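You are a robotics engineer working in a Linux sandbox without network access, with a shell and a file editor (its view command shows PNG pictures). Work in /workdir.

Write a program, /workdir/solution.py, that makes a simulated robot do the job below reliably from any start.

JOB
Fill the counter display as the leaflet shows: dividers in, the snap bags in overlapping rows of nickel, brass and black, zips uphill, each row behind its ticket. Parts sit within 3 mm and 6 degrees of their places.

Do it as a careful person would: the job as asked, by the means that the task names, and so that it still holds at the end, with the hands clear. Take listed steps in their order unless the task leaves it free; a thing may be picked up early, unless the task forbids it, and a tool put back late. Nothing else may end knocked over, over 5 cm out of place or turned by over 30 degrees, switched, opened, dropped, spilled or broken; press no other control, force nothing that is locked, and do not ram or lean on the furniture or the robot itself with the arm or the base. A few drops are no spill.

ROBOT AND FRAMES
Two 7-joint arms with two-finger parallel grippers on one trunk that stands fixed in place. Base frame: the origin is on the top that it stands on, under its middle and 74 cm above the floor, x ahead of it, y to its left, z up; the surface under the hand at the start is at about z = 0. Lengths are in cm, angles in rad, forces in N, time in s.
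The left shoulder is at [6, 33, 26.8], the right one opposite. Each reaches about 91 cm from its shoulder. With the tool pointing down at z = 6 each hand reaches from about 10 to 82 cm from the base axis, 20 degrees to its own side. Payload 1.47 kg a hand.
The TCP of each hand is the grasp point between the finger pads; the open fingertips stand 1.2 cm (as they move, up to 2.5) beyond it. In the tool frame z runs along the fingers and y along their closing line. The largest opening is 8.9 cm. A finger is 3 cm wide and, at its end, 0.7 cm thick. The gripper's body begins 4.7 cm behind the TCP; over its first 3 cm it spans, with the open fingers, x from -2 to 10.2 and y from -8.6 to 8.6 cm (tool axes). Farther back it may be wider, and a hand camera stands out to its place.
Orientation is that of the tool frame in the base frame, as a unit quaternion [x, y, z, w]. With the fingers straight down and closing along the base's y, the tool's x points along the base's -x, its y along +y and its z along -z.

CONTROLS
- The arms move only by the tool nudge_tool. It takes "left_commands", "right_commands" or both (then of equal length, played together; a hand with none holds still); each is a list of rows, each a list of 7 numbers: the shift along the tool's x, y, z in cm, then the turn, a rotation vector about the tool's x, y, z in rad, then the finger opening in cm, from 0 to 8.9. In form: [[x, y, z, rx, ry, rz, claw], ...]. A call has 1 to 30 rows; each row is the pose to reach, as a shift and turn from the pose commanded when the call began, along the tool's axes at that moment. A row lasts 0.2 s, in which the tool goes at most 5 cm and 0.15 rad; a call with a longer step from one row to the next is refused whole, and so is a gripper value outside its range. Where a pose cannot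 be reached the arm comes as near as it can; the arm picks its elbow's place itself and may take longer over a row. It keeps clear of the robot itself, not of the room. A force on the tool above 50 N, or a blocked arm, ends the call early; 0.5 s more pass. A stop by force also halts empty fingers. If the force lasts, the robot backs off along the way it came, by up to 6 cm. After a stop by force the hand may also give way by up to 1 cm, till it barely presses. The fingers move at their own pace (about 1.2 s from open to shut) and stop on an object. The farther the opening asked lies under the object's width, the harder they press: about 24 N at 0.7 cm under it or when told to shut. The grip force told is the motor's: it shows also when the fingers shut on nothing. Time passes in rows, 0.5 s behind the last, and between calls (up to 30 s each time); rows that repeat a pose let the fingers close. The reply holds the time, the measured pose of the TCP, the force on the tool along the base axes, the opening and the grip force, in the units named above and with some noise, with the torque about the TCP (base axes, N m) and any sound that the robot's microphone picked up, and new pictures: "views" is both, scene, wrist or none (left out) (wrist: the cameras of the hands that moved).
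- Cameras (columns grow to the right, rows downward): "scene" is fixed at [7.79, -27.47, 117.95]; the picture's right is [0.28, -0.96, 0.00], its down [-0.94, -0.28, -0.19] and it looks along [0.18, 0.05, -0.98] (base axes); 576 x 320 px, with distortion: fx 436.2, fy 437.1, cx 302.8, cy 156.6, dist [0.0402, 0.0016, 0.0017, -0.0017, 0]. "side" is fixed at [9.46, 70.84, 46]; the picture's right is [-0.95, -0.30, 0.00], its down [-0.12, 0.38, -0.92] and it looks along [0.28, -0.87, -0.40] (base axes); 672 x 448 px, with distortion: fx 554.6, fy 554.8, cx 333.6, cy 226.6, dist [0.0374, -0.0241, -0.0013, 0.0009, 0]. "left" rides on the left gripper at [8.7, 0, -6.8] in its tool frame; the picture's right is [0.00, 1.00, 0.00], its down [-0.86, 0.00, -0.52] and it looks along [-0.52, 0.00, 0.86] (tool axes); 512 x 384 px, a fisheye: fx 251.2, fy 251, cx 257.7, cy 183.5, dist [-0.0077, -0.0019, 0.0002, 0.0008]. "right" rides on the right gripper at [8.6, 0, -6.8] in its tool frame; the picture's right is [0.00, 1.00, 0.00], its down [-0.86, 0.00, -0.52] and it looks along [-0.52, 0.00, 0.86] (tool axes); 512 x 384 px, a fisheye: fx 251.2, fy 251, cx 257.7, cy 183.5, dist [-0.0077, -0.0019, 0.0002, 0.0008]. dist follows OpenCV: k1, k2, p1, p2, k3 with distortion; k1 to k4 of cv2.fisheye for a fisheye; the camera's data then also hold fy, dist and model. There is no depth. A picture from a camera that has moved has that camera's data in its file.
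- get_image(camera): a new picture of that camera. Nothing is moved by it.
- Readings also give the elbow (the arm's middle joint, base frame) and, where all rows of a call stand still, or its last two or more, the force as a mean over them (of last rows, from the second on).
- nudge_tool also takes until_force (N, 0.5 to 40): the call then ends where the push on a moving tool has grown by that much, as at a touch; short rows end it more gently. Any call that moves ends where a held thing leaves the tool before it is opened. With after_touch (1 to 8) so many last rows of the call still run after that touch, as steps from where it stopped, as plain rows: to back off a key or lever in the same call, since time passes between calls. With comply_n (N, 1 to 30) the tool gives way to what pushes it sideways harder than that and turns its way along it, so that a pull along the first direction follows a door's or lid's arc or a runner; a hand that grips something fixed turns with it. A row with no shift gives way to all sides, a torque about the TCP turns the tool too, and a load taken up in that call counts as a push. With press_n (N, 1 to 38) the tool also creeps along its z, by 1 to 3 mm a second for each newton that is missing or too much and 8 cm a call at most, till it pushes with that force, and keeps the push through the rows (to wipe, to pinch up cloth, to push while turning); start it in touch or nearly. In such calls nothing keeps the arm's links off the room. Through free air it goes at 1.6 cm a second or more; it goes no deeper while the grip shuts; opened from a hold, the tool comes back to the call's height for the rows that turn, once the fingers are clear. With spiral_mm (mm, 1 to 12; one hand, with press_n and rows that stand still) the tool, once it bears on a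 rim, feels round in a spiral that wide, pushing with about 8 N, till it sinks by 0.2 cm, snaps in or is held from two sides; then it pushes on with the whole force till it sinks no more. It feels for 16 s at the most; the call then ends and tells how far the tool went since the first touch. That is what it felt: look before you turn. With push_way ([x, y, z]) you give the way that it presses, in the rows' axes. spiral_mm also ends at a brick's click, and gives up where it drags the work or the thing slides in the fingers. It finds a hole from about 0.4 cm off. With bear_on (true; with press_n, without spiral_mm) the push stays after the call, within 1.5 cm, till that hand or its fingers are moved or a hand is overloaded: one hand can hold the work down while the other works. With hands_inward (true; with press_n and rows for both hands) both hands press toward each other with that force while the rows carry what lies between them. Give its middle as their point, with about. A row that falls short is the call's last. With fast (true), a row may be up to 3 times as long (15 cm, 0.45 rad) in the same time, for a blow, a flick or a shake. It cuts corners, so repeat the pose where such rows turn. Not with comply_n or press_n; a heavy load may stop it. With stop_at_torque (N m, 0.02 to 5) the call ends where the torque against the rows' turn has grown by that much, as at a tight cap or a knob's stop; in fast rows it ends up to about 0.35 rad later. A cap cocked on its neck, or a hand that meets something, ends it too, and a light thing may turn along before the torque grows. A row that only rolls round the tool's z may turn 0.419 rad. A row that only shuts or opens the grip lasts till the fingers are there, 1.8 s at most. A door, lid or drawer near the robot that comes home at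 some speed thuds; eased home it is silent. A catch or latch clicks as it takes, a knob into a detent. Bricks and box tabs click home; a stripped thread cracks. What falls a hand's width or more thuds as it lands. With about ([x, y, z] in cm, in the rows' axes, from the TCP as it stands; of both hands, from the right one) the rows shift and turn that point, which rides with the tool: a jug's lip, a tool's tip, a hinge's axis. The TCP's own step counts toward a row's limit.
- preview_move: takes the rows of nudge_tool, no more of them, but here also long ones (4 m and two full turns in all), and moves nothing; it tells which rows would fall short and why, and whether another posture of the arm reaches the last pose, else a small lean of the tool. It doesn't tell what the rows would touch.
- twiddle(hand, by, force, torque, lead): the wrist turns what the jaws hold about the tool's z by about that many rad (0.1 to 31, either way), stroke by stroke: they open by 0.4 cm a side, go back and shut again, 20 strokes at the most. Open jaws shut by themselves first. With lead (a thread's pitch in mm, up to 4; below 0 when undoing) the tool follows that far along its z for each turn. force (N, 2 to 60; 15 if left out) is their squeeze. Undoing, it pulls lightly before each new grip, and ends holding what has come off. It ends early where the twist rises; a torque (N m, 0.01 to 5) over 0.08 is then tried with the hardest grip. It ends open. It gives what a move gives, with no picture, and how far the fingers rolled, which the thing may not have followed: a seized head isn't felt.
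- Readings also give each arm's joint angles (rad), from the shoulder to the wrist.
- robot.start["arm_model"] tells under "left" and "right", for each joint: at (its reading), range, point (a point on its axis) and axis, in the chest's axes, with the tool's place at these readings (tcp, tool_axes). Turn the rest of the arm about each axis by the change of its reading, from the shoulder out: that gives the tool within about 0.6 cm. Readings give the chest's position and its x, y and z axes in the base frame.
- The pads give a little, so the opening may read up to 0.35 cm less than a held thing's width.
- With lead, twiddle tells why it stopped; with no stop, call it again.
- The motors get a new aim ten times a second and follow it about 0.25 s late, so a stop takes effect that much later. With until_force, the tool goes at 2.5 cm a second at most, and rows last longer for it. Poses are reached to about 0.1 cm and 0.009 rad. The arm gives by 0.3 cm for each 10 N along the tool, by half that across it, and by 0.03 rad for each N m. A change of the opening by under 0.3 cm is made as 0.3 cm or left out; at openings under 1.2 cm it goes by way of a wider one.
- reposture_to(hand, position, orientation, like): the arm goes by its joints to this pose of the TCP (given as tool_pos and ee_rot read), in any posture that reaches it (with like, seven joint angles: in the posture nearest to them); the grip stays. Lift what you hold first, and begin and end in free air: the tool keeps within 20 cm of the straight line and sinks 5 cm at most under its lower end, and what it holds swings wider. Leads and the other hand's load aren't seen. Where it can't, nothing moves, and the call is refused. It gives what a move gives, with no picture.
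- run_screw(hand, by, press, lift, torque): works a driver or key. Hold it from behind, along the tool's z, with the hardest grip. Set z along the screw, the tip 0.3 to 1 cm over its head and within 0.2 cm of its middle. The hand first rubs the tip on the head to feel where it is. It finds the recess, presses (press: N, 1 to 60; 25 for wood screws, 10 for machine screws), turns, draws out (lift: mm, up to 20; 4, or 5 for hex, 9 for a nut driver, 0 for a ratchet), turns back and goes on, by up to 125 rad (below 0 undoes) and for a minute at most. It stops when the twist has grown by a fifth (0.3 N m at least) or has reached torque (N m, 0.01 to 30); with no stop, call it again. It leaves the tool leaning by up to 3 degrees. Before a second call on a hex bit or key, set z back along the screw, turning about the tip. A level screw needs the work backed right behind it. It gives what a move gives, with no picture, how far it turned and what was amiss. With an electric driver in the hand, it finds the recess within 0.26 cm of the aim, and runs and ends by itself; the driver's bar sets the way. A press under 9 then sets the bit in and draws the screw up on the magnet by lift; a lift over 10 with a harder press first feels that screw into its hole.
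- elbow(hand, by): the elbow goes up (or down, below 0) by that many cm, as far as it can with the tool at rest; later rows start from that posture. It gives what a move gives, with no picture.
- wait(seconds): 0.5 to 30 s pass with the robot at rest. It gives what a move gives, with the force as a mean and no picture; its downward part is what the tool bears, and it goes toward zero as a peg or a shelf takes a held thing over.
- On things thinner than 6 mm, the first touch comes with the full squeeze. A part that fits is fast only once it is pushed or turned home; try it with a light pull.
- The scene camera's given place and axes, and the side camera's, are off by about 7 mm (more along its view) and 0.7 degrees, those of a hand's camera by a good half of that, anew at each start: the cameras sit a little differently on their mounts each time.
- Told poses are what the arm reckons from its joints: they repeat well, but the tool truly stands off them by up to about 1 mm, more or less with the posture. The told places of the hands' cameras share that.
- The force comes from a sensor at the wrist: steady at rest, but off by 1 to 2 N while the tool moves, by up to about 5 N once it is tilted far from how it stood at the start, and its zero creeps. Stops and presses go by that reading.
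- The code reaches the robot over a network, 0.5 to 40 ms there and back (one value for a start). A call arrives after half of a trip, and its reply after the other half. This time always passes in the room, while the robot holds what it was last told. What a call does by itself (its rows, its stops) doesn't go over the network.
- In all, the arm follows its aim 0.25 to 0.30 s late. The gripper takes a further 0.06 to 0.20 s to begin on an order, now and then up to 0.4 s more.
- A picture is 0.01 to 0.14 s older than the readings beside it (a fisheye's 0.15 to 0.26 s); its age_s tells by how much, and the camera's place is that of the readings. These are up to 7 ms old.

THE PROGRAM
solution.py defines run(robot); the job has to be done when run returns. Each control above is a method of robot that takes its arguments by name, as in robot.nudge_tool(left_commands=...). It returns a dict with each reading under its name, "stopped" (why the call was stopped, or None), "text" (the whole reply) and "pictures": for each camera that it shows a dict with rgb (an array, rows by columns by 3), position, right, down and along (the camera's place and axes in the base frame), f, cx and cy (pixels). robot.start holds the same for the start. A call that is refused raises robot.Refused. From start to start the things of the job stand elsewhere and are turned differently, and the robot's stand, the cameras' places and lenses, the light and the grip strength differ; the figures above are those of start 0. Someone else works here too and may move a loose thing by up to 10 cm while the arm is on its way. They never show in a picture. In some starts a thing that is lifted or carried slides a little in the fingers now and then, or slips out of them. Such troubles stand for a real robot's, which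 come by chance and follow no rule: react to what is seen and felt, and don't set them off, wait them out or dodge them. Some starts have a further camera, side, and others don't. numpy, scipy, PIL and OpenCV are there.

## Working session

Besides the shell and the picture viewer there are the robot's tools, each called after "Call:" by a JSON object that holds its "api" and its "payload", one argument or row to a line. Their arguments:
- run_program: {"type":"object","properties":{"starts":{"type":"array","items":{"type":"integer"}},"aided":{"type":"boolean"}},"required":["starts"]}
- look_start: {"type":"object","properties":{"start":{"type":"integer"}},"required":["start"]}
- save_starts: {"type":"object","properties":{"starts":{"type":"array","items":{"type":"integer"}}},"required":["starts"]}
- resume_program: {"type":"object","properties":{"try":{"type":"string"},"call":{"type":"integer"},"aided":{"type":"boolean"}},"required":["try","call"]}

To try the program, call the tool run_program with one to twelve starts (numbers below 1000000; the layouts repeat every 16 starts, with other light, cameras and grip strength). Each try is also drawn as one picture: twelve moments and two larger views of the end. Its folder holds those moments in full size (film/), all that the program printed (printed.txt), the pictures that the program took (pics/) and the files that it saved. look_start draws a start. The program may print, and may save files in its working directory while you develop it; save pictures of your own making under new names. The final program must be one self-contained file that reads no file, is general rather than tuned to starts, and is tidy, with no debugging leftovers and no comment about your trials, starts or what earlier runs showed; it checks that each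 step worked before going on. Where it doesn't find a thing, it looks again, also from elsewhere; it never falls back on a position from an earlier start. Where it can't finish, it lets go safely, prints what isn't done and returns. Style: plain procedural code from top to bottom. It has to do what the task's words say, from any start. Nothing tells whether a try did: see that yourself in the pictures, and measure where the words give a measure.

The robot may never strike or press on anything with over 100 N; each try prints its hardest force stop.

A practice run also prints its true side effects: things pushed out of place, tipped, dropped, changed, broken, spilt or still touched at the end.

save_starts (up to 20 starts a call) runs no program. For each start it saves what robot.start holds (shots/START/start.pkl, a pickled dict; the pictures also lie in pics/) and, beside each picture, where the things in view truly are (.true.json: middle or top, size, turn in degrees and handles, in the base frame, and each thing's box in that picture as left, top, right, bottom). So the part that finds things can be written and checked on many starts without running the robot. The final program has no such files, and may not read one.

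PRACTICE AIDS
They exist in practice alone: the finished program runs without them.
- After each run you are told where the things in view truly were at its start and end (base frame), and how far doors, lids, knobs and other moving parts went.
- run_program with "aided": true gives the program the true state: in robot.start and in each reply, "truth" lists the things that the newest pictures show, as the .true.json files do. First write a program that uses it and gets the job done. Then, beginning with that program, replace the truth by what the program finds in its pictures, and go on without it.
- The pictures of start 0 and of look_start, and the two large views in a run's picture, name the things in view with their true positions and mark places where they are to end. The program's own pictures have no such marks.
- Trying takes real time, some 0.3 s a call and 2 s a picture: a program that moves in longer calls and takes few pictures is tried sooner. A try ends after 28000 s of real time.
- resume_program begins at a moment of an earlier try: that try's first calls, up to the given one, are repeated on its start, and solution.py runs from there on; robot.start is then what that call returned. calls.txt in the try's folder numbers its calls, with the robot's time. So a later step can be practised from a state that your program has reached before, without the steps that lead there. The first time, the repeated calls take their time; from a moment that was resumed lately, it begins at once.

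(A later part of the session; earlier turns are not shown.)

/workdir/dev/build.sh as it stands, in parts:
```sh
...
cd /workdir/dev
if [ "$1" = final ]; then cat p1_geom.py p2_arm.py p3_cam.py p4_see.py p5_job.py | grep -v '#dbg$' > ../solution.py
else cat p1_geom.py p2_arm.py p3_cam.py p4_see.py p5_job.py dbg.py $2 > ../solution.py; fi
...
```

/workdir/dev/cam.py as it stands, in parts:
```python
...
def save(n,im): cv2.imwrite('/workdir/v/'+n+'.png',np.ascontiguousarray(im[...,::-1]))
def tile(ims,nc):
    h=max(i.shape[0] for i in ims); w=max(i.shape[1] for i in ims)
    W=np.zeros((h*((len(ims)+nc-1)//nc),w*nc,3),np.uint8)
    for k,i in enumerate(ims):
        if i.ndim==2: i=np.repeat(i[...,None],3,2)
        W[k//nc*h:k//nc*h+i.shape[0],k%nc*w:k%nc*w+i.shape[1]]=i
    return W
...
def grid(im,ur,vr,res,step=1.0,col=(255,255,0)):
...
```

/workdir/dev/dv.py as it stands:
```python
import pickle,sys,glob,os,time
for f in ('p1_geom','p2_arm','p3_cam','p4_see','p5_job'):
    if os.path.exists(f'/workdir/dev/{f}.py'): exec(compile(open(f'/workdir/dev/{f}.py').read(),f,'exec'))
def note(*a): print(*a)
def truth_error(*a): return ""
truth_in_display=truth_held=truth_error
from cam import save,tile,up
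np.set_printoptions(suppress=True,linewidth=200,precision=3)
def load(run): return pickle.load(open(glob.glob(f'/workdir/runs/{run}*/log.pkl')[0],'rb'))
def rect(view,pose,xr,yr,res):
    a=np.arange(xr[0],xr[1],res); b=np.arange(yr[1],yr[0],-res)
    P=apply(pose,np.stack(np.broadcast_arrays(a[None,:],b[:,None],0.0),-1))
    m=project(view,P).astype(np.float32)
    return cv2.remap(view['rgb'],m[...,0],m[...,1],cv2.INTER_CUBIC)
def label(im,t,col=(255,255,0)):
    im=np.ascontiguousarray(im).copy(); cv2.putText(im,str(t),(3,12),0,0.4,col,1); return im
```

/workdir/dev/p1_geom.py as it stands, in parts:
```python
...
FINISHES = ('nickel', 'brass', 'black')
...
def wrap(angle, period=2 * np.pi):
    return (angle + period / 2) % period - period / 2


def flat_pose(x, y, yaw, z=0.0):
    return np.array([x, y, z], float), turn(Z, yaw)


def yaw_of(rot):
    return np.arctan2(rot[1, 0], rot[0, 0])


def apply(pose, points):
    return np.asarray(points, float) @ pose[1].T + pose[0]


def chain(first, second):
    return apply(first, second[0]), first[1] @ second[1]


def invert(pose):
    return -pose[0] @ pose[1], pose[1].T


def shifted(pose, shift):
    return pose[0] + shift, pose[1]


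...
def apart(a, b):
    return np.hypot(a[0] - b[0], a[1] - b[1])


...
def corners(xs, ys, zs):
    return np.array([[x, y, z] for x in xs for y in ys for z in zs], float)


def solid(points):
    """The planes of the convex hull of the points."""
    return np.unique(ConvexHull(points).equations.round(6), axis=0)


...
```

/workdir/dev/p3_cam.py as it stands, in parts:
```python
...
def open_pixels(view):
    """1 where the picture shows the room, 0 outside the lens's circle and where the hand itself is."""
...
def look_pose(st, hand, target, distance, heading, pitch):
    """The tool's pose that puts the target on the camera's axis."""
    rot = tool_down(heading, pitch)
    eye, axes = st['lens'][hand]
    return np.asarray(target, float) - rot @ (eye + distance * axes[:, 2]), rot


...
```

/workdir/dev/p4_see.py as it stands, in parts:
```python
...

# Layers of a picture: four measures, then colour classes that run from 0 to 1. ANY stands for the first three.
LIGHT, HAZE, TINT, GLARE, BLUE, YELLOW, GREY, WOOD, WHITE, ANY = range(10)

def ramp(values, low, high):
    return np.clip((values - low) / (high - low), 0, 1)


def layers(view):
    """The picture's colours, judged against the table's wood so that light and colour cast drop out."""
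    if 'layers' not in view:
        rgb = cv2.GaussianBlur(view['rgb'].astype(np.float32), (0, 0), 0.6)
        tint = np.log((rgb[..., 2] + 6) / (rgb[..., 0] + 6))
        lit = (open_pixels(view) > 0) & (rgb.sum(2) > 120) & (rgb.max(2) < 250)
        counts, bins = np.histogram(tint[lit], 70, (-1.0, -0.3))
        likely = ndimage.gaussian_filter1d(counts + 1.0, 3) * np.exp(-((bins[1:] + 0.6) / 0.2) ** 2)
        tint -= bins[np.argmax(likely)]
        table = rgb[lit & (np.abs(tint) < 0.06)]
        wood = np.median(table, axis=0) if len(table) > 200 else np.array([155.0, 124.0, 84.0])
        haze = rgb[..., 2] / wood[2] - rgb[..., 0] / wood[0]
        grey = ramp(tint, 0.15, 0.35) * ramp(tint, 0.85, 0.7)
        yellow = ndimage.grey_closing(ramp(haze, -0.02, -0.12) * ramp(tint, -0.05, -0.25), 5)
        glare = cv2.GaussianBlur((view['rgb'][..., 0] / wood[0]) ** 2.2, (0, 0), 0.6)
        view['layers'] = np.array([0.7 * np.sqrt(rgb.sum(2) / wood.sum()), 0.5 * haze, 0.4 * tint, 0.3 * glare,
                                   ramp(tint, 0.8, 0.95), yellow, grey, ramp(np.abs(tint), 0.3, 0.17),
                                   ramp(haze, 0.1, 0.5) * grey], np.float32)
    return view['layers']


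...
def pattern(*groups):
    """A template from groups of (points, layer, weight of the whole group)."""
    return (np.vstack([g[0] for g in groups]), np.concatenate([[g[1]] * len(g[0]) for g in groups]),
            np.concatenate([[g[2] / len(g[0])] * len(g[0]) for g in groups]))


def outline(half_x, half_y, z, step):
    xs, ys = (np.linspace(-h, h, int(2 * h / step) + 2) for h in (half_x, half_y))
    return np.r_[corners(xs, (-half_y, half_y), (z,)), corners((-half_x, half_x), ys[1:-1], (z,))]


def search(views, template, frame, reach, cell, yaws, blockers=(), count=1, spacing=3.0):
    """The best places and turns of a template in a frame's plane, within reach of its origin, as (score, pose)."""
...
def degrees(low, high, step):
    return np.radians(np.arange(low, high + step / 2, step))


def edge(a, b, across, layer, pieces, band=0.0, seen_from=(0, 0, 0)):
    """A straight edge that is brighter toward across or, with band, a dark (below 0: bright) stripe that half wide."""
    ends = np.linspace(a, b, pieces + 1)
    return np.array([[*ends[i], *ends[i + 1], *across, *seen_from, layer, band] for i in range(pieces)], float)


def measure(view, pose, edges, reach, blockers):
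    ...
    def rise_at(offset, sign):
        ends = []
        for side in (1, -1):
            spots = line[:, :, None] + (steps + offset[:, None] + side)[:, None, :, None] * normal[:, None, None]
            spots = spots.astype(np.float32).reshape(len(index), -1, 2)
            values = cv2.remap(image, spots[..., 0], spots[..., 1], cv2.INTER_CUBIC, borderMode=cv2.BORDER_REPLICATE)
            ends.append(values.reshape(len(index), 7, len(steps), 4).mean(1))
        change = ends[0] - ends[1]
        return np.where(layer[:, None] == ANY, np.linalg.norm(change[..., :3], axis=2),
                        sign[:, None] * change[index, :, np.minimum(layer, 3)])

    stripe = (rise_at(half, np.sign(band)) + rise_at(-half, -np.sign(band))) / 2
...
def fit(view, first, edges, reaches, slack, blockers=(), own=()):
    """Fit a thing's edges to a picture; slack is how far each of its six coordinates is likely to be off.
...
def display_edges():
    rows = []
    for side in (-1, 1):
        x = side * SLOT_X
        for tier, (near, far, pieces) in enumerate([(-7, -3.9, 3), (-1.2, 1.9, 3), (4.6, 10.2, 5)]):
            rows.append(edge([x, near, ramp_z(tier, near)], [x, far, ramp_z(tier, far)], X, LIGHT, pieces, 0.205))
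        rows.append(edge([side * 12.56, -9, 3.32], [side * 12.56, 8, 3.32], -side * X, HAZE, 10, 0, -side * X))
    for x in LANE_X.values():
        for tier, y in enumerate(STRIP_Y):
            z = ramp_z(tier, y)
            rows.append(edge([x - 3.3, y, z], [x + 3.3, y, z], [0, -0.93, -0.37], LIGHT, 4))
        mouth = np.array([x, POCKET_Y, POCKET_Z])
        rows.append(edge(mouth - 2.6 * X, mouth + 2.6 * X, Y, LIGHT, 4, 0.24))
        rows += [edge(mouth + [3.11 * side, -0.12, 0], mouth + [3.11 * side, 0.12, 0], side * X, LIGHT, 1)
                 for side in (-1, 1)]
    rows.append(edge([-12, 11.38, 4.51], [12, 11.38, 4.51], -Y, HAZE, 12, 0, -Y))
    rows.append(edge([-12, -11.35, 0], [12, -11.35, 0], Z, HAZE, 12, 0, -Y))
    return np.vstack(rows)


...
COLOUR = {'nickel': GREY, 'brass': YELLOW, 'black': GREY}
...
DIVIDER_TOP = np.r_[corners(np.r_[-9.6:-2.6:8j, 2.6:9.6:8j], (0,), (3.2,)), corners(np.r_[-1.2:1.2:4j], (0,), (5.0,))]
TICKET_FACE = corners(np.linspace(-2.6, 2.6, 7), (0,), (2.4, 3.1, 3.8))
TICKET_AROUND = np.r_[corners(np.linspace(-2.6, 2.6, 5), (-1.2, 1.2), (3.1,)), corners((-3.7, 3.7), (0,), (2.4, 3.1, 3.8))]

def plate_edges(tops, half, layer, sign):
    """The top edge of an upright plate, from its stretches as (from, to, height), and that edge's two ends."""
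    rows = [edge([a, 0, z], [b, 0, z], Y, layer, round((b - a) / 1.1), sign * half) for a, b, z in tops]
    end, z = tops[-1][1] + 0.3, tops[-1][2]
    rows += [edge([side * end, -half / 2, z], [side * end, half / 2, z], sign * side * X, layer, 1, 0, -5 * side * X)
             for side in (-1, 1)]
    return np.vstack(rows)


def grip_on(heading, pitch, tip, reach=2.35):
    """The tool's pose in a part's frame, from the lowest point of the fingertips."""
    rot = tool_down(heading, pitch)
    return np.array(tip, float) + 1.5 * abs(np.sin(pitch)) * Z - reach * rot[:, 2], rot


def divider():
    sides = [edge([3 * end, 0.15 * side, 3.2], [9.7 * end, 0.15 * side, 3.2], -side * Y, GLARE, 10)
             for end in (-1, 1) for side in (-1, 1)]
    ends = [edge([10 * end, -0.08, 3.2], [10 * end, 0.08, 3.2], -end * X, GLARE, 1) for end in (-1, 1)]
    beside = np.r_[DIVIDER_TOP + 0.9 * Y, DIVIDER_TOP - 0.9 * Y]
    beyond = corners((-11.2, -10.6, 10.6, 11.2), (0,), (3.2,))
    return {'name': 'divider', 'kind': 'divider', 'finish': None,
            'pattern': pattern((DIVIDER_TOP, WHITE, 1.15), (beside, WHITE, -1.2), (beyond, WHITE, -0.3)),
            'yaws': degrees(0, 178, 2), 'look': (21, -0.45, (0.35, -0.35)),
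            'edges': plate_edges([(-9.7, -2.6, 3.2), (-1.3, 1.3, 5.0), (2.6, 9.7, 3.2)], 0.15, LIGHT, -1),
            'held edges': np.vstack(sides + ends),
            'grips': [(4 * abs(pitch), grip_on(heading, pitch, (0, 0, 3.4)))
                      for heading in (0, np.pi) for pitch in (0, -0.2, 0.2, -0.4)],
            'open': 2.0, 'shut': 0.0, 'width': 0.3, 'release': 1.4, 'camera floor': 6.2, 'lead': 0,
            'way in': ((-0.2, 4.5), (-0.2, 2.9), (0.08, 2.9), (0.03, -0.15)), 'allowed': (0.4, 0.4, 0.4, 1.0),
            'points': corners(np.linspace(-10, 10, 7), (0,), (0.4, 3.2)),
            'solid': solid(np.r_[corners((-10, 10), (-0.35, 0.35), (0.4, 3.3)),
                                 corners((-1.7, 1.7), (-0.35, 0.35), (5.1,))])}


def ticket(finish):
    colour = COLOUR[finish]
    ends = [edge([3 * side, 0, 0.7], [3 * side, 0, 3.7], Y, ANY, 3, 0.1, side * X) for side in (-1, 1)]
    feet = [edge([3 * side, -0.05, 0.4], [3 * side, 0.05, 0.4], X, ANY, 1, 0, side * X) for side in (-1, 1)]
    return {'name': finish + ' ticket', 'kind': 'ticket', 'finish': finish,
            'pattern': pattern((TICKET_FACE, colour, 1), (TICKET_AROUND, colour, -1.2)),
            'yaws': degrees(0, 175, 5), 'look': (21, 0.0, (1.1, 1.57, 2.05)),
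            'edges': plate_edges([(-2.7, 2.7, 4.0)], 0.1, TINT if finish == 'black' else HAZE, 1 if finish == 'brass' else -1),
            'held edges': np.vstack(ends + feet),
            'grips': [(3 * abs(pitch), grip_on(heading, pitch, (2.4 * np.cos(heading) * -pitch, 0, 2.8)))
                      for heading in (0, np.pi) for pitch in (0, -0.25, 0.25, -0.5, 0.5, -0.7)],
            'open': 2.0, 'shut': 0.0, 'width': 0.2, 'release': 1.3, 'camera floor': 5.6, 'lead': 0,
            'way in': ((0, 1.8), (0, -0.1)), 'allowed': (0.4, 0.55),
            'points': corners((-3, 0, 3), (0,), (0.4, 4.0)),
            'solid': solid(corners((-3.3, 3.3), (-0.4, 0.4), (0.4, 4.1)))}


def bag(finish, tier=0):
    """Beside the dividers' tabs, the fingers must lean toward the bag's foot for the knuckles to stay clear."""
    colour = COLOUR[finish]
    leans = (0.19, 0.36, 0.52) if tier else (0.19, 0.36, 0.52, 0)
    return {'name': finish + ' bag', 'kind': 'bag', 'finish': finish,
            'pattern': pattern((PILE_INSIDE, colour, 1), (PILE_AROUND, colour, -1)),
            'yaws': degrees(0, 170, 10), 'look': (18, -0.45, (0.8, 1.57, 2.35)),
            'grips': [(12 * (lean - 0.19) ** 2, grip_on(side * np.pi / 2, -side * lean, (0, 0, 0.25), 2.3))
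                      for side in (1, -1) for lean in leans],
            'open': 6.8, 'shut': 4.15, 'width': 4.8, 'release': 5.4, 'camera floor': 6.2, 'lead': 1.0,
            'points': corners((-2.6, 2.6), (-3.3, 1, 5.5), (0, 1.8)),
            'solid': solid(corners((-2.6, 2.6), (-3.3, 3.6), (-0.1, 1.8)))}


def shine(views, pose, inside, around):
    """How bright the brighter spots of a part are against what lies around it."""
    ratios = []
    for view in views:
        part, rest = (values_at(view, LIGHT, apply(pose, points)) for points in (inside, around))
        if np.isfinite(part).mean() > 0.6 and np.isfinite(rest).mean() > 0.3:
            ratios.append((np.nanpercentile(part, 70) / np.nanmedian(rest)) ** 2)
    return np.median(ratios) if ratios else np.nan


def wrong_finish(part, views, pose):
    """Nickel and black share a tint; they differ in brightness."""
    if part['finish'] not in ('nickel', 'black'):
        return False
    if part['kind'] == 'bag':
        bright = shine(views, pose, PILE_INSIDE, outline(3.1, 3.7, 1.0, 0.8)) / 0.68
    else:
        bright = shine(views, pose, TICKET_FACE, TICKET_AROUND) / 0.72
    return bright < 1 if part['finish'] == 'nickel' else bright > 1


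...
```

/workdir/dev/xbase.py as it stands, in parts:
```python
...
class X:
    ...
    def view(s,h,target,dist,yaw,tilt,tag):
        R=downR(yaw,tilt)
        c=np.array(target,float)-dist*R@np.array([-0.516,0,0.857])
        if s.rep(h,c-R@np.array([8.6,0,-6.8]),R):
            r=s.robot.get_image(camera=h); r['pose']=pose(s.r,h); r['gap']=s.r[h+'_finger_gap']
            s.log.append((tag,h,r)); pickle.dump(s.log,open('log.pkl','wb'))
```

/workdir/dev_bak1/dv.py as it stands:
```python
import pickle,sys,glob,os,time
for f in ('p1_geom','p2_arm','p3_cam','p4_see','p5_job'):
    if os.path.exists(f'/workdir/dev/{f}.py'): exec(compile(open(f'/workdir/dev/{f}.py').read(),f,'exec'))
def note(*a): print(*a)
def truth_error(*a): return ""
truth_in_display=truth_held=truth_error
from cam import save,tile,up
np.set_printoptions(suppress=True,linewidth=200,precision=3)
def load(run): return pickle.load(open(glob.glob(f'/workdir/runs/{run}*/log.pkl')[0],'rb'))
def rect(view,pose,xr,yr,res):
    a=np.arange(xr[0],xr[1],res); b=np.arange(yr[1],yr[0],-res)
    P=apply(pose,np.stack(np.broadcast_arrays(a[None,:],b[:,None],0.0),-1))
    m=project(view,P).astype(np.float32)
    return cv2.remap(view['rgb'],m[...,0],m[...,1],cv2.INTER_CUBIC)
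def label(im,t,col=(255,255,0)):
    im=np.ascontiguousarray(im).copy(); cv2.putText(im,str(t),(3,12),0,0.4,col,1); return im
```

View /workdir/v/t.png

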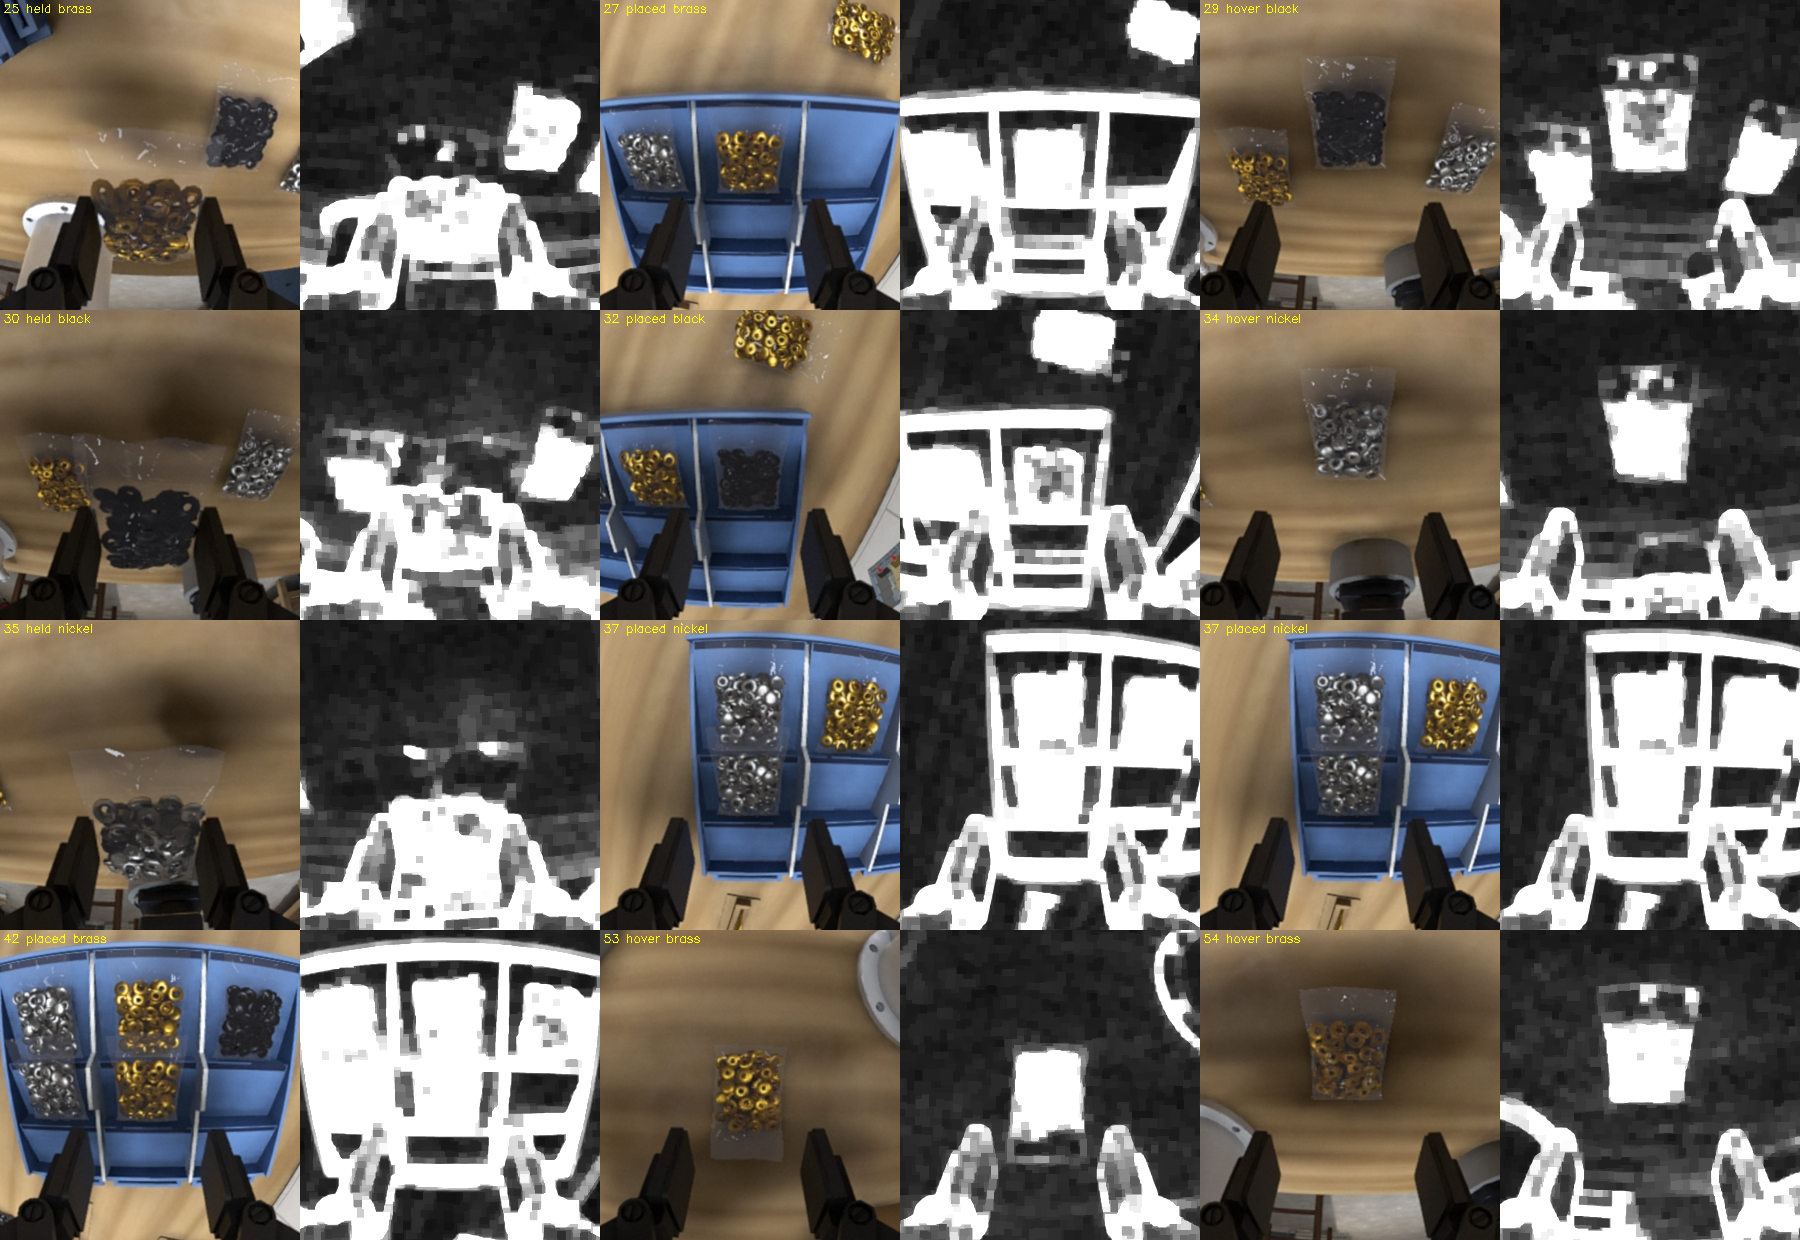

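```bash
cd /workdir/dev; cat > a4.py <<'E'
exec(open('dv.py').read())
S=pickle.load(open('/workdir/v/piles.pkl','rb'))
def busy(v,s1=0.8,s2=2.0,k=7):
    lg=np.log(v['rgb'].astype(np.float32)+20)
    d=np.abs(cv2.GaussianBlur(lg,(0,0),s1)-cv2.GaussianBlur(lg,(0,0),s2)).mean(2)
    d=ndimage.grey_opening(ndimage.grey_closing(d,k),k)
    return ramp(d-np.percentile(d[open_pixels(v)>0],30),0.005,0.05)
def rim(layer,sign=1,hx=2.3,hy=2.93): return pattern(*[(outline(hx+d,hy+d,0.9,0.3),layer,-0.5*np.sign(d)*sign) for d in (-0.3,-0.12,0.12,0.3)])
from collections import defaultdict
R=defaultdict(list)
for run,i,kind,fin,P,v in S:
    Ls=layers(v); b=busy(v); c=Ls[COLOUR[fin]]
    v['layers']=np.array([*Ls[:9],b,np.maximum(c,b),(c+b)/2],np.float32)
    opts={'colour':rim(COLOUR[fin]),'busy':rim(9,1,2.45,3.08),'mean':rim(11,1,2.38,3.0)} if kind!='placed' else {'colour':rim(COLOUR[fin]),'notblue':rim(BLUE,-1)}
    for nm,t in opts.items():
        sc,p=search([v],t,P,(0.1,1.5) if kind=='held' else 1.0,0.05,degrees(-8,8,1) if kind!='held' else [0])[0]
        d=chain(invert(P),p); R[kind,fin,nm].append([sc,*d[0][:2],np.degrees(yaw_of(d[1]))])
for k in sorted(R):
    a=np.array(R[k]); print('%-28s n=%2d score min %.2f mean %.2f | mean %s sd %s max %s'%(' '.join(k),len(a),a[:,0].min(),a[:,0].mean(),a[:,1:].mean(0).round(2),a[:,1:].std(0).round(2),np.abs(a[:,1:]).max(0).round(2)))
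E
python3 a4.py
```

```text
held black busy              n= 6 score min 0.32 mean 0.35 | mean [-0.01 -0.62  0.  ] sd [0.09 0.51 0.  ] max [0.1  1.35 0.  ]
held black colour            n= 6 score min 0.36 mean 0.43 | mean [-0.06 -0.16  0.  ] sd [0.04 0.26 0.  ] max [0.1  0.65 0.  ]
held black mean              n= 6 score min 0.31 mean 0.34 | mean [-0.03 -0.19  0.  ] sd [0.09 0.34 0.  ] max [0.1  0.95 0.  ]
held brass busy              n= 8 score min 0.31 mean 0.36 | mean [ 0.01 -0.33 -0.  ] sd [0.09 0.54 0.  ] max [0.1  1.45 0.  ]
held brass colour            n= 8 score min 0.11 mean 0.23 | mean [-0.05  0.12 -0.  ] sd [0.05 0.08 0.  ] max [0.1 0.3 0. ]
held brass mean              n= 8 score min 0.20 mean 0.29 | mean [-0.01  0.11 -0.  ] sd [0.08 0.07 0.  ] max [0.1  0.25 0.  ]
held nickel busy             n= 8 score min 0.32 mean 0.41 | mean [-0.01 -0.08  0.  ] sd [0.07 0.34 0.  ] max [0.1 0.9 0. ]
held nickel colour           n= 8 score min 0.42 mean 0.51 | mean [0.   0.01 0.  ] sd [0.07 0.09 0.  ] max [0.1  0.15 0.  ]
held nickel mean             n= 8 score min 0.34 mean 0.41 | mean [-0.    0.02  0.  ] sd [0.08 0.06 0.  ] max [0.1 0.1 0. ]
hover black busy             n=13 score min 0.38 mean 0.53 | mean [ 0.09 -0.26 -0.62] sd [0.1  0.19 2.9 ] max [0.3 0.6 8. ]
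hover black colour           n=13 score min 0.47 mean 0.63 | mean [ 0.02 -0.14 -0.69] sd [0.04 0.14 1.32] max [0.1  0.45 3.  ]
hover black mean             n=13 score min 0.41 mean 0.51 | mean [ 0.03 -0.13 -0.54] sd [0.06 0.15 1.01] max [0.15 0.4  3.  ]
hover brass busy             n=33 score min 0.43 mean 0.61 | mean [-0.08 -0.04  1.39] sd [0.14 0.24 2.5 ] max [0.4  0.75 6.  ]
hover brass colour           n=33 score min 0.28 mean 0.58 | mean [-0.07  0.06  1.09] sd [0.07 0.09 2.29] max [0.25 0.3  6.  ]
hover brass mean             n=33 score min 0.24 mean 0.52 | mean [-0.09  0.04  1.45] sd [0.1  0.09 2.38] max [0.4  0.25 7.  ]
hover nickel busy            n=17 score min 0.41 mean 0.61 | mean [ 0.01 -0.01 -1.76] sd [0.13 0.08 2.69] max [0.35 0.2  7.  ]
hover nickel colour          n=17 score min 0.53 mean 0.65 | mean [ 0.   -0.03 -1.12] sd [0.06 0.13 1.23] max [0.15 0.3  3.  ]
hover nickel mean            n=17 score min 0.46 mean 0.60 | mean [-0.    0.01 -1.12] sd [0.07 0.07 0.83] max [0.15 0.15 3.  ]
inspect brass busy           n= 4 score min 0.47 mean 0.63 | mean [0.01 0.04 1.25] sd [0.14 0.05 3.11] max [0.25 0.1  4.  ]
inspect brass colour         n= 4 score min 0.52 mean 0.61 | mean [-0.06  0.05  1.  ] sd [0.07 0.09 2.45] max [0.15 0.15 3.  ]
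inspect brass mean           n= 4 score min 0.41 mean 0.56 | mean [-0.06  0.04  2.  ] sd [0.06 0.07 1.22] max [0.1  0.15 4.  ]
inspect nickel busy          n= 1 score min 0.71 mean 0.71 | mean [ 0.   -0.05 -2.  ] sd [0. 0. 0.] max [0.   0.05 2.  ]
inspect nickel colour        n= 1 score min 0.75 mean 0.75 | mean [-0.05 -0.05 -1.  ] sd [0. 0. 0.] max [0.05 0.05 1.  ]
inspect nickel mean          n= 1 score min 0.71 mean 0.71 | mean [ 0.   -0.05 -1.  ] sd [0. 0. 0.] max [0.   0.05 1.  ]
placed black colour          n= 9 score min 0.36 mean 0.51 | mean [ 0.13 -0.07 -0.44] sd [0.08 0.44 2.5 ] max [0.25 0.75 5.  ]
placed black notblue         n= 9 score min 0.17 mean 0.41 | mean [ 0.21 -0.08  1.67] sd [0.2  0.45 2.58] max [0.45 0.8  7.  ]
placed brass colour          n= 8 score min 0.30 mean 0.46 | mean [-0.07  0.11 -0.5 ] sd [0.17 0.45 3.57] max [0.3 0.9 7. ]
placed brass notblue         n= 8 score min 0.21 mean 0.42 | mean [ 0.31 -0.36  1.25] sd [0.05 0.35 2.38] max [0.4  0.65 7.  ]
placed nickel colour         n=13 score min 0.22 mean 0.54 | mean [ 0.12 -0.06 -0.85] sd [0.12 0.48 2.98] max [0.25 1.   8.  ]
placed nickel notblue        n=13 score min 0.13 mean 0.43 | mean [ 0.12 -0.23  1.54] sd [0.37 0.42 3.3 ] max [1.   0.85 8.  ]
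```

```bash
cd /workdir/dev; cp -r ../dev ../dev_bak2 2>/dev/null; python3 - <<'E'
import re
def sub(f,a,b,n=1):
    s=open(f).read(); assert s.count(a)>=1,(f,a); open(f,'w').write(s.replace(a,b) if n==0 else s.replace(a,b,n))
f='p4_see.py'
sub(f,"WOOD, WHITE, ANY = range(10)","WOOD, WHITE, DARK = range(10)")
sub(f," that run from 0 to 1. ANY stands for the first three."," that run from 0 to 1.")
sub(f,"""        view['layers'] = np.array([0.7 * np.sqrt(rgb.sum(2) / wood.sum()), 0.5 * haze, 0.4 * tint, 0.3 * glare,
                                   ramp(tint, 0.8, 0.95), yellow, grey, ramp(np.abs(tint), 0.3, 0.17),
                                   ramp(haze, 0.1, 0.5) * grey], np.float32)""",
"""        light = 0.7 * np.sqrt(rgb.sum(2) / wood.sum())
        dark = ndimage.grey_closing(ramp(light, 0.58, 0.3) * ramp(tint, -0.2, -0.06), 5)
        view['layers'] = np.array([light, 0.5 * haze, 0.4 * tint, 0.3 * glare, ramp(tint, 0.8, 0.95), yellow, grey,
                                   ramp(np.abs(tint), 0.3, 0.17), ramp(haze, 0.1, 0.5) * grey, dark], np.float32)""")
sub(f,"""        change = ends[0] - ends[1]
        return np.where(layer[:, None] == ANY, np.linalg.norm(change[..., :3], axis=2),
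                        sign[:, None] * change[index, :, np.minimum(layer, 3)])
""","""        return sign[:, None] * (ends[0] - ends[1])[index, :, layer]
""")
sub(f,"""        rows += [edge(mouth + [3.11 * side, -0.12, 0], mouth + [3.11 * side, 0.12, 0], side * X, LIGHT, 1)
                 for side in (-1, 1)]
""","""        rows.append(edge(mouth + [-3.2, -0.68, 0], mouth + [3.2, -0.68, 0], Y, HAZE, 4, 0, 5 * Y))
        for end in (-X, X):
            rows.append(edge(mouth + 3.11 * end - 0.12 * Y, mouth + 3.11 * end + 0.12 * Y, end, LIGHT, 1))
            rows.append(edge(mouth + 3.57 * end - 0.5 * Y, mouth + 3.57 * end + 0.5 * Y, -end, LIGHT, 1, 0, end / 3))
""")
sub(f,"Z, HAZE, 12, 0, -Y))\n    return","Z, HAZE, 12, 0, -Y))\n    return")
a=open(f).read(); i=a.index("def plate_edges"); j=a.index("def grip_on")
a=a[:i]+'''def top_edges(stretches, half, layer, sign):
    """The top of an upright plate as seen from above, from its stretches as (from, to, height)."""
    return np.vstack([edge([a, 0, z], [b, 0, z], Y, layer, round((b - a) / 1.1), sign * half) for a, b, z in stretches])


'''+a[j:]
i=a.index("def divider()"); j=a.index("def bag(")
a=a[:i]+'''def divider():
    top = np.vstack([top_edges([(-9.7, -2.6, 3.2), (-1.3, 1.3, 5.0), (2.6, 9.7, 3.2)], 0.15, LIGHT, -1)]
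                    + [edge([10 * end, -0.08, 3.2], [10 * end, 0.08, 3.2], -end * X, LIGHT, 1, 0, -5 * end * X)
                       for end in (-1, 1)])
    sides = [edge([3 * end, 0.15 * side, 3.2], [9.7 * end, 0.15 * side, 3.2], -side * Y, GLARE, 10)
             for end in (-1, 1) for side in (-1, 1)]
    ends = [edge([10 * end, -0.08, 3.2], [10 * end, 0.08, 3.2], -end * X, GLARE, 1) for end in (-1, 1)]
    beside = np.r_[DIVIDER_TOP + 0.9 * Y, DIVIDER_TOP - 0.9 * Y]
    beyond = corners((-11.2, -10.6, 10.6, 11.2), (0,), (3.2,))
    return {'name': 'divider', 'kind': 'divider', 'finish': None,
            'pattern': pattern((DIVIDER_TOP, WHITE, 1.15), (beside, WHITE, -1.2), (beyond, WHITE, -0.3)),
            'yaws': degrees(0, 178, 2), 'look': (21, -0.45, (0.35, -0.35)),
            'edges': top, 'top edges': top, 'held edges': np.vstack(sides + ends), 'seen from above': X + Y,
            'grips': [(4 * abs(pitch), grip_on(heading, pitch, (0, 0, 3.4)))
                      for heading in (0, np.pi) for pitch in (0, -0.2, 0.2, -0.4)],
            'open': 2.0, 'shut': 0.0, 'width': 0.3, 'release': 1.4, 'camera floor': 6.2, 'lead': 0, 'aside': 0,
            'way in': ((-0.2, 5.3), (-0.2, 4.5), (-0.2, 2.9), (0.08, 2.9), (0.03, -0.15)), 'allowed': 1.0,
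            'points': corners(np.linspace(-10, 10, 7), (0,), (0.4, 3.2)),
            'solid': solid(np.r_[corners((-10, 10), (-0.35, 0.35), (0.4, 3.3)),
                                 corners((-1.7, 1.7), (-0.35, 0.35), (5.1,))])}


def ticket(finish):
    """Each finish has a layer in which it stands out from the wood, as brighter (1) or darker (-1)."""
    colour, layer, sign = {'nickel': (GREY, TINT, 1), 'brass': (YELLOW, TINT, -1), 'black': (DARK, LIGHT, -1)}[finish]
    rim = [edge([3.03 * end, 0, 1.8], [3.03 * end, 0, 3.9], -sign * end * X, layer, 3) for end in (-1, 1)]
    rim.append(edge([-2.8, 0, 4.13], [2.8, 0, 4.13], -sign * Z, layer, 5))
    ends = [edge([3 * end, 0, 0.7], [3 * end, 0, 3.7], Y, layer, 3, -0.1 * sign, end * X) for end in (-1, 1)]
    feet = [edge([3 * end, -0.05, 0.4], [3 * end, 0.05, 0.4], sign * end * X, layer, 1, 0, end * X) for end in (-1, 1)]
    return {'name': finish + ' ticket', 'kind': 'ticket', 'finish': finish,
            'pattern': pattern((TICKET_FACE, colour, 1), (TICKET_AROUND, colour, -1.2)),
            'yaws': degrees(0, 175, 5), 'look': (20, 0.25, (1.25, 1.57, 1.9)),
            'edges': np.vstack(rim), 'held edges': np.vstack(ends + feet), 'seen from above': Y,
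            'top edges': top_edges([(-2.7, 2.7, 4.0)], 0.1, TINT, 1 if finish == 'brass' else -1),
            'grips': [(3 * abs(pitch), grip_on(heading, pitch, (2.4 * np.cos(heading) * -pitch, 0, 2.8)))
                      for heading in (0, np.pi) for pitch in (0, -0.25, 0.25, -0.5, 0.5, -0.7)],
            'open': 2.0, 'shut': 0.0, 'width': 0.2, 'release': 1.3, 'camera floor': 5.6, 'lead': 0, 'aside': -1.6,
            'way in': ((-1.6, 4.0), (0, 1.8), (0, -0.1)), 'allowed': 0.55,
            'points': corners((-3, 0, 3), (0,), (0.4, 4.0)),
            'solid': solid(corners((-3.3, 3.3), (-0.4, 0.4), (0.4, 4.1)))}


'''+a[j:]
open(f,'w').write(a)
sub(f,"'camera floor': 6.2, 'lead': 1.0,\n","'camera floor': 6.2, 'lead': 1.0, 'aside': 0,\n            'seen from above': X,")
sub(f,"'seen from above': X,            'points'","'seen from above': X, 'points'")
sub(f,'''def shine(views, pose, inside, around):
    """How bright the brighter spots of a part are against what lies around it."""''','''def shine(views, pose, inside, around, percentile):
    """How bright a part is against what lies around it."""''')
sub(f,"np.nanpercentile(part, 70)","np.nanpercentile(part, percentile)")
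sub(f,"outline(3.1, 3.7, 1.0, 0.8)) / 0.68","outline(3.1, 3.7, 1.0, 0.8), 70) / 0.68")
sub(f,"TICKET_FACE, TICKET_AROUND) / 0.72","TICKET_FACE, TICKET_AROUND, 50) / 0.42")
sub('p3_cam.py','''"""The tool's pose that puts the target on the camera's axis."""''','''"""The tool's pose that puts the target a little above the picture's middle, clear of the fingers."""''')
sub('p3_cam.py',"distance * axes[:, 2])","distance * axes @ [0, -0.12, 1])")
E
cat > a5.py <<'E'
exec(open('dv.py').read())
L=load('014_start1')
def tp(t): return flat_pose(*t['centre'][:2],np.radians(t['yaw']),t['centre'][2]-2.2)
def rel(P,p):
    d=chain(invert(P),p); return '%s %.1f'%(d[0].round(2),np.degrees(wrap(yaw_of(d[1]),np.pi)))
rng=np.random.default_rng(0)
for e in L: e['view'].pop('layers',None)
for i in (67,71,76,78,85,88,93,99,104,105,108):
    v=L[i]['view']
    for f in FINISHES:
        T=[t for t in L[i]['truth'] if t['name']==f+' ticket']
        if not T: continue
        P=tp(T[0]); part=ticket(f)
        found=search([v],part['pattern'],flat_pose(*P[0][:2],0),13,0.2,part['yaws'],(),3)
        sc,r=min(found,key=lambda q:apart(q[1][0],P[0]))
        if apart(r[0],P[0])>1.5: print(i,f,'not found',[round(q[0],2) for q in found]); continue
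        sc2,r2=search([v],part['pattern'],r,0.6,0.1,degrees(-6,6,1))[0]
        p,share,n=fit(v,r2,part['edges'],(6,4,2),(0.5,0.5,0.03,0.002,0.002,0.05))
        print(i,f,'%.2f'%sc,[round(q[0],2) for q in found],rel(P,r2),'| fit %.2f %d'%(share,n),rel(P,p),'shine %.2f'%shine([v],p,TICKET_FACE,TICKET_AROUND,50))
print('hover')
for i in (68,72,77,79,86,89,94,100):
    v=L[i]['view']
    for f in FINISHES:
        T=[t for t in L[i]['truth'] if t['name']==f+' ticket']
        if not T: continue
        P=tp(T[0]); part=ticket(f)
        p,share,n=fit(v,chain(P,flat_pose(0,rng.normal()*0.12,rng.normal()*0.02)),part['top edges'],(6,4,2),(0.5,0.5,0.03,0.002,0.002,0.05))
        print(i,f,'fit %.2f %d'%(share,n),rel(P,p))
E
python3 a5.py
```

```text
67 nickel not found [0.51, 0.5, 0.4]
67 brass 1.00 [1.0, 0.51, 0.43] [-0.38  0.14  0.  ] 2.0 | fit 0.73 8 [ 0.02  0.1  -0.01] -2.7 shine 0.56
67 black 0.34 [0.43, 0.34, 0.33] [-0.38  0.24  0.  ] 0.0 | fit 1.00 7 [-0.1  0.1  0. ] 0.4 shine nan
71 nickel not found [0.43, 0.42, 0.33]
71 brass 0.84 [0.84, 0.48, 0.42] [0.32 0.31 0.  ] -2.0 | fit 1.00 6 [-0.17  0.19  0.  ] -0.8 shine 0.45
71 black 0.86 [0.86, 0.46, 0.33] [-0.28  0.12  0.  ] 3.0 | fit 1.00 11 [-0.02 -0.   -0.03] -0.3 shine 0.23
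76 nickel not found [0.44, 0.41, 0.37]
76 brass 0.82 [0.82, 0.48, 0.41] [0.21 0.08 0.  ] -1.0 | fit 1.00 6 [-0.18  0.12  0.  ] -1.1 shine 0.49
76 black 0.81 [0.81, 0.45, 0.32] [-0.28  0.12  0.  ] 2.0 | fit 1.00 11 [-0.03  0.04 -0.03] -0.7 shine 0.22
78 nickel not found [0.41, 0.41, 0.33]
78 brass 0.85 [0.85, 0.47, 0.41] [0.32 0.16 0.  ] 1.0 | fit 1.00 6 [-0.15  0.18  0.  ] -0.7 shine 0.48
78 black 0.84 [0.84, 0.44, 0.32] [-0.18  0.22  0.  ] 2.0 | fit 1.00 11 [ 0.01  0.1  -0.02] -0.7 shine 0.23
85 nickel 0.36 [0.57, 0.36, 0.28] [0.21 0.17 0.  ] 0.0 | fit 0.91 10 [ 0.14  0.05 -0.  ] 0.3 shine 0.60
85 brass 0.95 [0.95, 0.65, 0.56] [ 0.49 -0.12  0.  ] 2.0 | fit 0.83 5 [ 0.06 -0.11  0.  ] -0.9 shine 0.52
85 black 0.82 [0.82, 0.33, 0.29] [ 0.28 -0.11  0.  ] 0.0 | fit 1.00 11 [ 0.19 -0.01 -0.02] 1.1 shine 0.23
88 nickel 0.35 [0.4, 0.4, 0.35] [-0.1 -0.2  0. ] -1.0 | fit 0.91 10 [ 0.03 -0.1   0.  ] -0.3 shine 0.49
88 brass 0.92 [0.92, 0.48, 0.42] [0.01 0.3  0.  ] -2.0 | fit 1.00 8 [-0.12 -0.05 -0.  ] 1.8 shine 0.46
88 black 0.78 [0.78, 0.42, 0.32] [-0.19  0.1   0.  ] 2.0 | fit 1.00 11 [ 0.06 -0.01 -0.03] -0.8 shine 0.22
93 nickel 0.35 [0.54, 0.38, 0.35] [-0.1 -0.2  0. ] -1.0 | fit 0.91 10 [ 0.03 -0.1   0.  ] 0.1 shine 0.50
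93 brass 0.81 [0.81, 0.45, 0.38] [0.2 0.2 0. ] -3.0 | fit 1.00 6 [-0.09  0.16  0.  ] -1.3 shine 0.45
93 black 0.80 [0.8, 0.42, 0.35] [-0.1  0.   0. ] 2.0 | fit 1.00 11 [ 0.09 -0.06 -0.03] -0.6 shine 0.25
99 nickel 0.37 [0.52, 0.42, 0.37] [-0.1 -0.   0. ] 3.0 | fit 1.00 11 [-0.04 -0.   -0.  ] 0.1 shine 0.50
99 brass 0.84 [0.84, 0.46, 0.4] [0.3  0.21 0.  ] -3.0 | fit 1.00 6 [-0.12  0.16  0.  ] -1.1 shine 0.48
99 black 0.83 [0.83, 0.36, 0.29] [-0.2  0.2  0. ] 2.0 | fit 1.00 11 [ 0.01  0.06 -0.02] -0.4 shine 0.23
104 nickel 0.68 [0.68, 0.38, 0.38] [ 0.1  -0.01  0.  ] -1.0 | fit 1.00 11 [ 0.16 -0.24  0.01] -0.1 shine 0.59
104 brass 0.77 [0.77, 0.65, 0.52] [ 0.26  0.02 -0.2 ] -2.0 | fit 0.82 9 [ 0.06  0.08 -0.18] -0.1 shine 0.58
104 black 0.87 [0.87, 0.33, 0.3] [-0.21  0.09  0.  ] 0.0 | fit 1.00 11 [-0.08  0.08 -0.01] -0.3 shine 0.18
105 nickel 0.57 [0.57, 0.48, 0.48] [0.32 0.13 0.  ] 12.0 | fit 1.00 3 [0.07 0.16 0.  ] 12.1 shine nan
105 brass not found [0.46, 0.45, 0.44]
105 black 0.81 [0.81, 0.44, 0.37] [0.09 0.2  0.  ] 1.0 | fit 1.00 11 [ 0.07  0.21 -0.01] 0.9 shine 0.16
108 nickel 0.92 [0.92, 0.55, 0.47] [ 0.01 -0.3   0.  ] 0.0 | fit 1.00 7 [ 0.08 -0.3   0.  ] -0.8 shine 1.03
108 brass 0.83 [0.83, 0.5, 0.46] [ 0.26  0.02 -0.2 ] 0.0 | fit 0.64 7 [ 0.08 -0.05 -0.2 ] 0.6 shine 0.59
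108 black 0.33 [0.51, 0.38, 0.33] [-0.58  0.6   0.  ] 22.0 | fit 0.00 0 [-0.58  0.6   0.  ] 22.0 shine nan
hover
68 nickel fit 0.00 0 [0.   0.02 0.  ] -0.2
68 brass fit 0.80 4 [-0.    0.15  0.  ] 0.8
68 black fit 1.00 5 [-0.   -0.01 -0.  ] 0.4
72 nickel fit 0.00 0 [0.   0.16 0.  ] 1.1
72 brass fit 0.80 4 [-0.    0.14  0.  ] 0.3
72 black fit 1.00 5 [ 0.   -0.06  0.  ] -0.1
77 nickel fit 0.00 0 [ 0.   -0.28  0.  ] -0.3
77 brass fit 0.80 4 [-0.01  0.13  0.  ] 0.5
77 black fit 1.00 5 [0.   0.03 0.  ] -0.3
79 nickel fit 0.00 0 [0.   0.05 0.  ] 1.2
79 brass fit 0.80 4 [-0.    0.09  0.  ] 0.5
79 black fit 1.00 5 [ 0.   -0.02  0.  ] -0.6
86 nickel fit 0.00 0 [0.   0.11 0.  ] 0.1
86 brass fit 0.80 4 [-0.01  0.18  0.  ] 0.4
86 black fit 1.00 5 [-0.   -0.01  0.  ] 0.1
89 nickel fit 0.00 0 [ 0.   -0.12  0.  ] -0.2
89 brass fit 0.80 4 [0.   0.17 0.  ] -0.4
89 black fit 1.00 5 [ 0.    0.03 -0.  ] -0.3
94 nickel fit 0.00 0 [ 0.   -0.08  0.  ] -0.1
94 brass fit 0.80 4 [-0.    0.17  0.  ] 0.3
94 black fit 1.00 5 [ 0.   -0.03  0.  ] -0.0
100 nickel fit 0.00 0 [0.   0.16 0.  ] 0.9
100 brass fit 0.60 3 [-0.    0.12  0.  ] 2.0
100 black fit 1.00 5 [ 0.    0.01 -0.  ] 0.1
```

```bash
cd /workdir/dev; cat > a6.py <<'E'
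exec(open('dv.py').read())
from cam import grid
L=load('014_start1')
def tp(t): return flat_pose(*t['centre'][:2],np.radians(t['yaw']),t['centre'][2]-2.2)
ims=[]
for i in (68,72,79,100):
    v=L[i]['view']; T=[t for t in L[i]['truth'] if t['name']=='brass ticket']; print(T, [t['centre'] for t in L[i]['truth'] if t['name']=='black ticket'])
    P=tp(T[0]); print(apply(invert(P),v['camera'][0]),apply(invert(P),v['tool'][0]))
    im=rect(v,shifted(P,4*Z),(-5,12),(-1.5,1.5),0.012)
    ims.append(label(grid(im,(-5,12),(-1.5,1.5),0.012),str(i)))
save('t',tile(ims,1))
E
python3 a6.py
```

```text
[{'name': 'brass ticket', 'centre': [33.0, -40.5, 2.2], 'size': [6.0, 0.2, 3.6], 'yaw': -84.0, 'tilt': 0, 'foot_top_z': [0.4, 4.0]}] [[33.9, -48.3, 2.2]]
[ 8.372  0.196 19.109] [-0.102  0.157 12.65 ]
[{'name': 'brass ticket', 'centre': [33.1, -40.5, 2.2], 'size': [6.0, 0.2, 3.6], 'yaw': -84.0, 'tilt': 0, 'foot_top_z': [0.4, 4.0]}] [[34.0, -48.3, 2.2]]
[ 8.681 -0.005 19.109] [ 0.209  0.133 12.65 ]
[{'name': 'brass ticket', 'centre': [33.3, -40.5, 2.2], 'size': [6.0, 0.2, 3.6], 'yaw': -85.0, 'tilt': 0, 'foot_top_z': [0.4, 4.0]}] [[34.0, -48.3, 2.2]]
[ 8.802 -0.105 19.109] [ 0.333  0.154 12.65 ]
[{'name': 'brass ticket', 'centre': [33.6, -40.4, 2.2], 'size': [6.0, 0.2, 3.6], 'yaw': -91.0, 'tilt': 0, 'foot_top_z': [0.4, 4.0]}] [[33.5, -48.2, 2.2]]
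[ 8.815 -0.18  19.109] [ 0.347  0.134 12.65 ]
```

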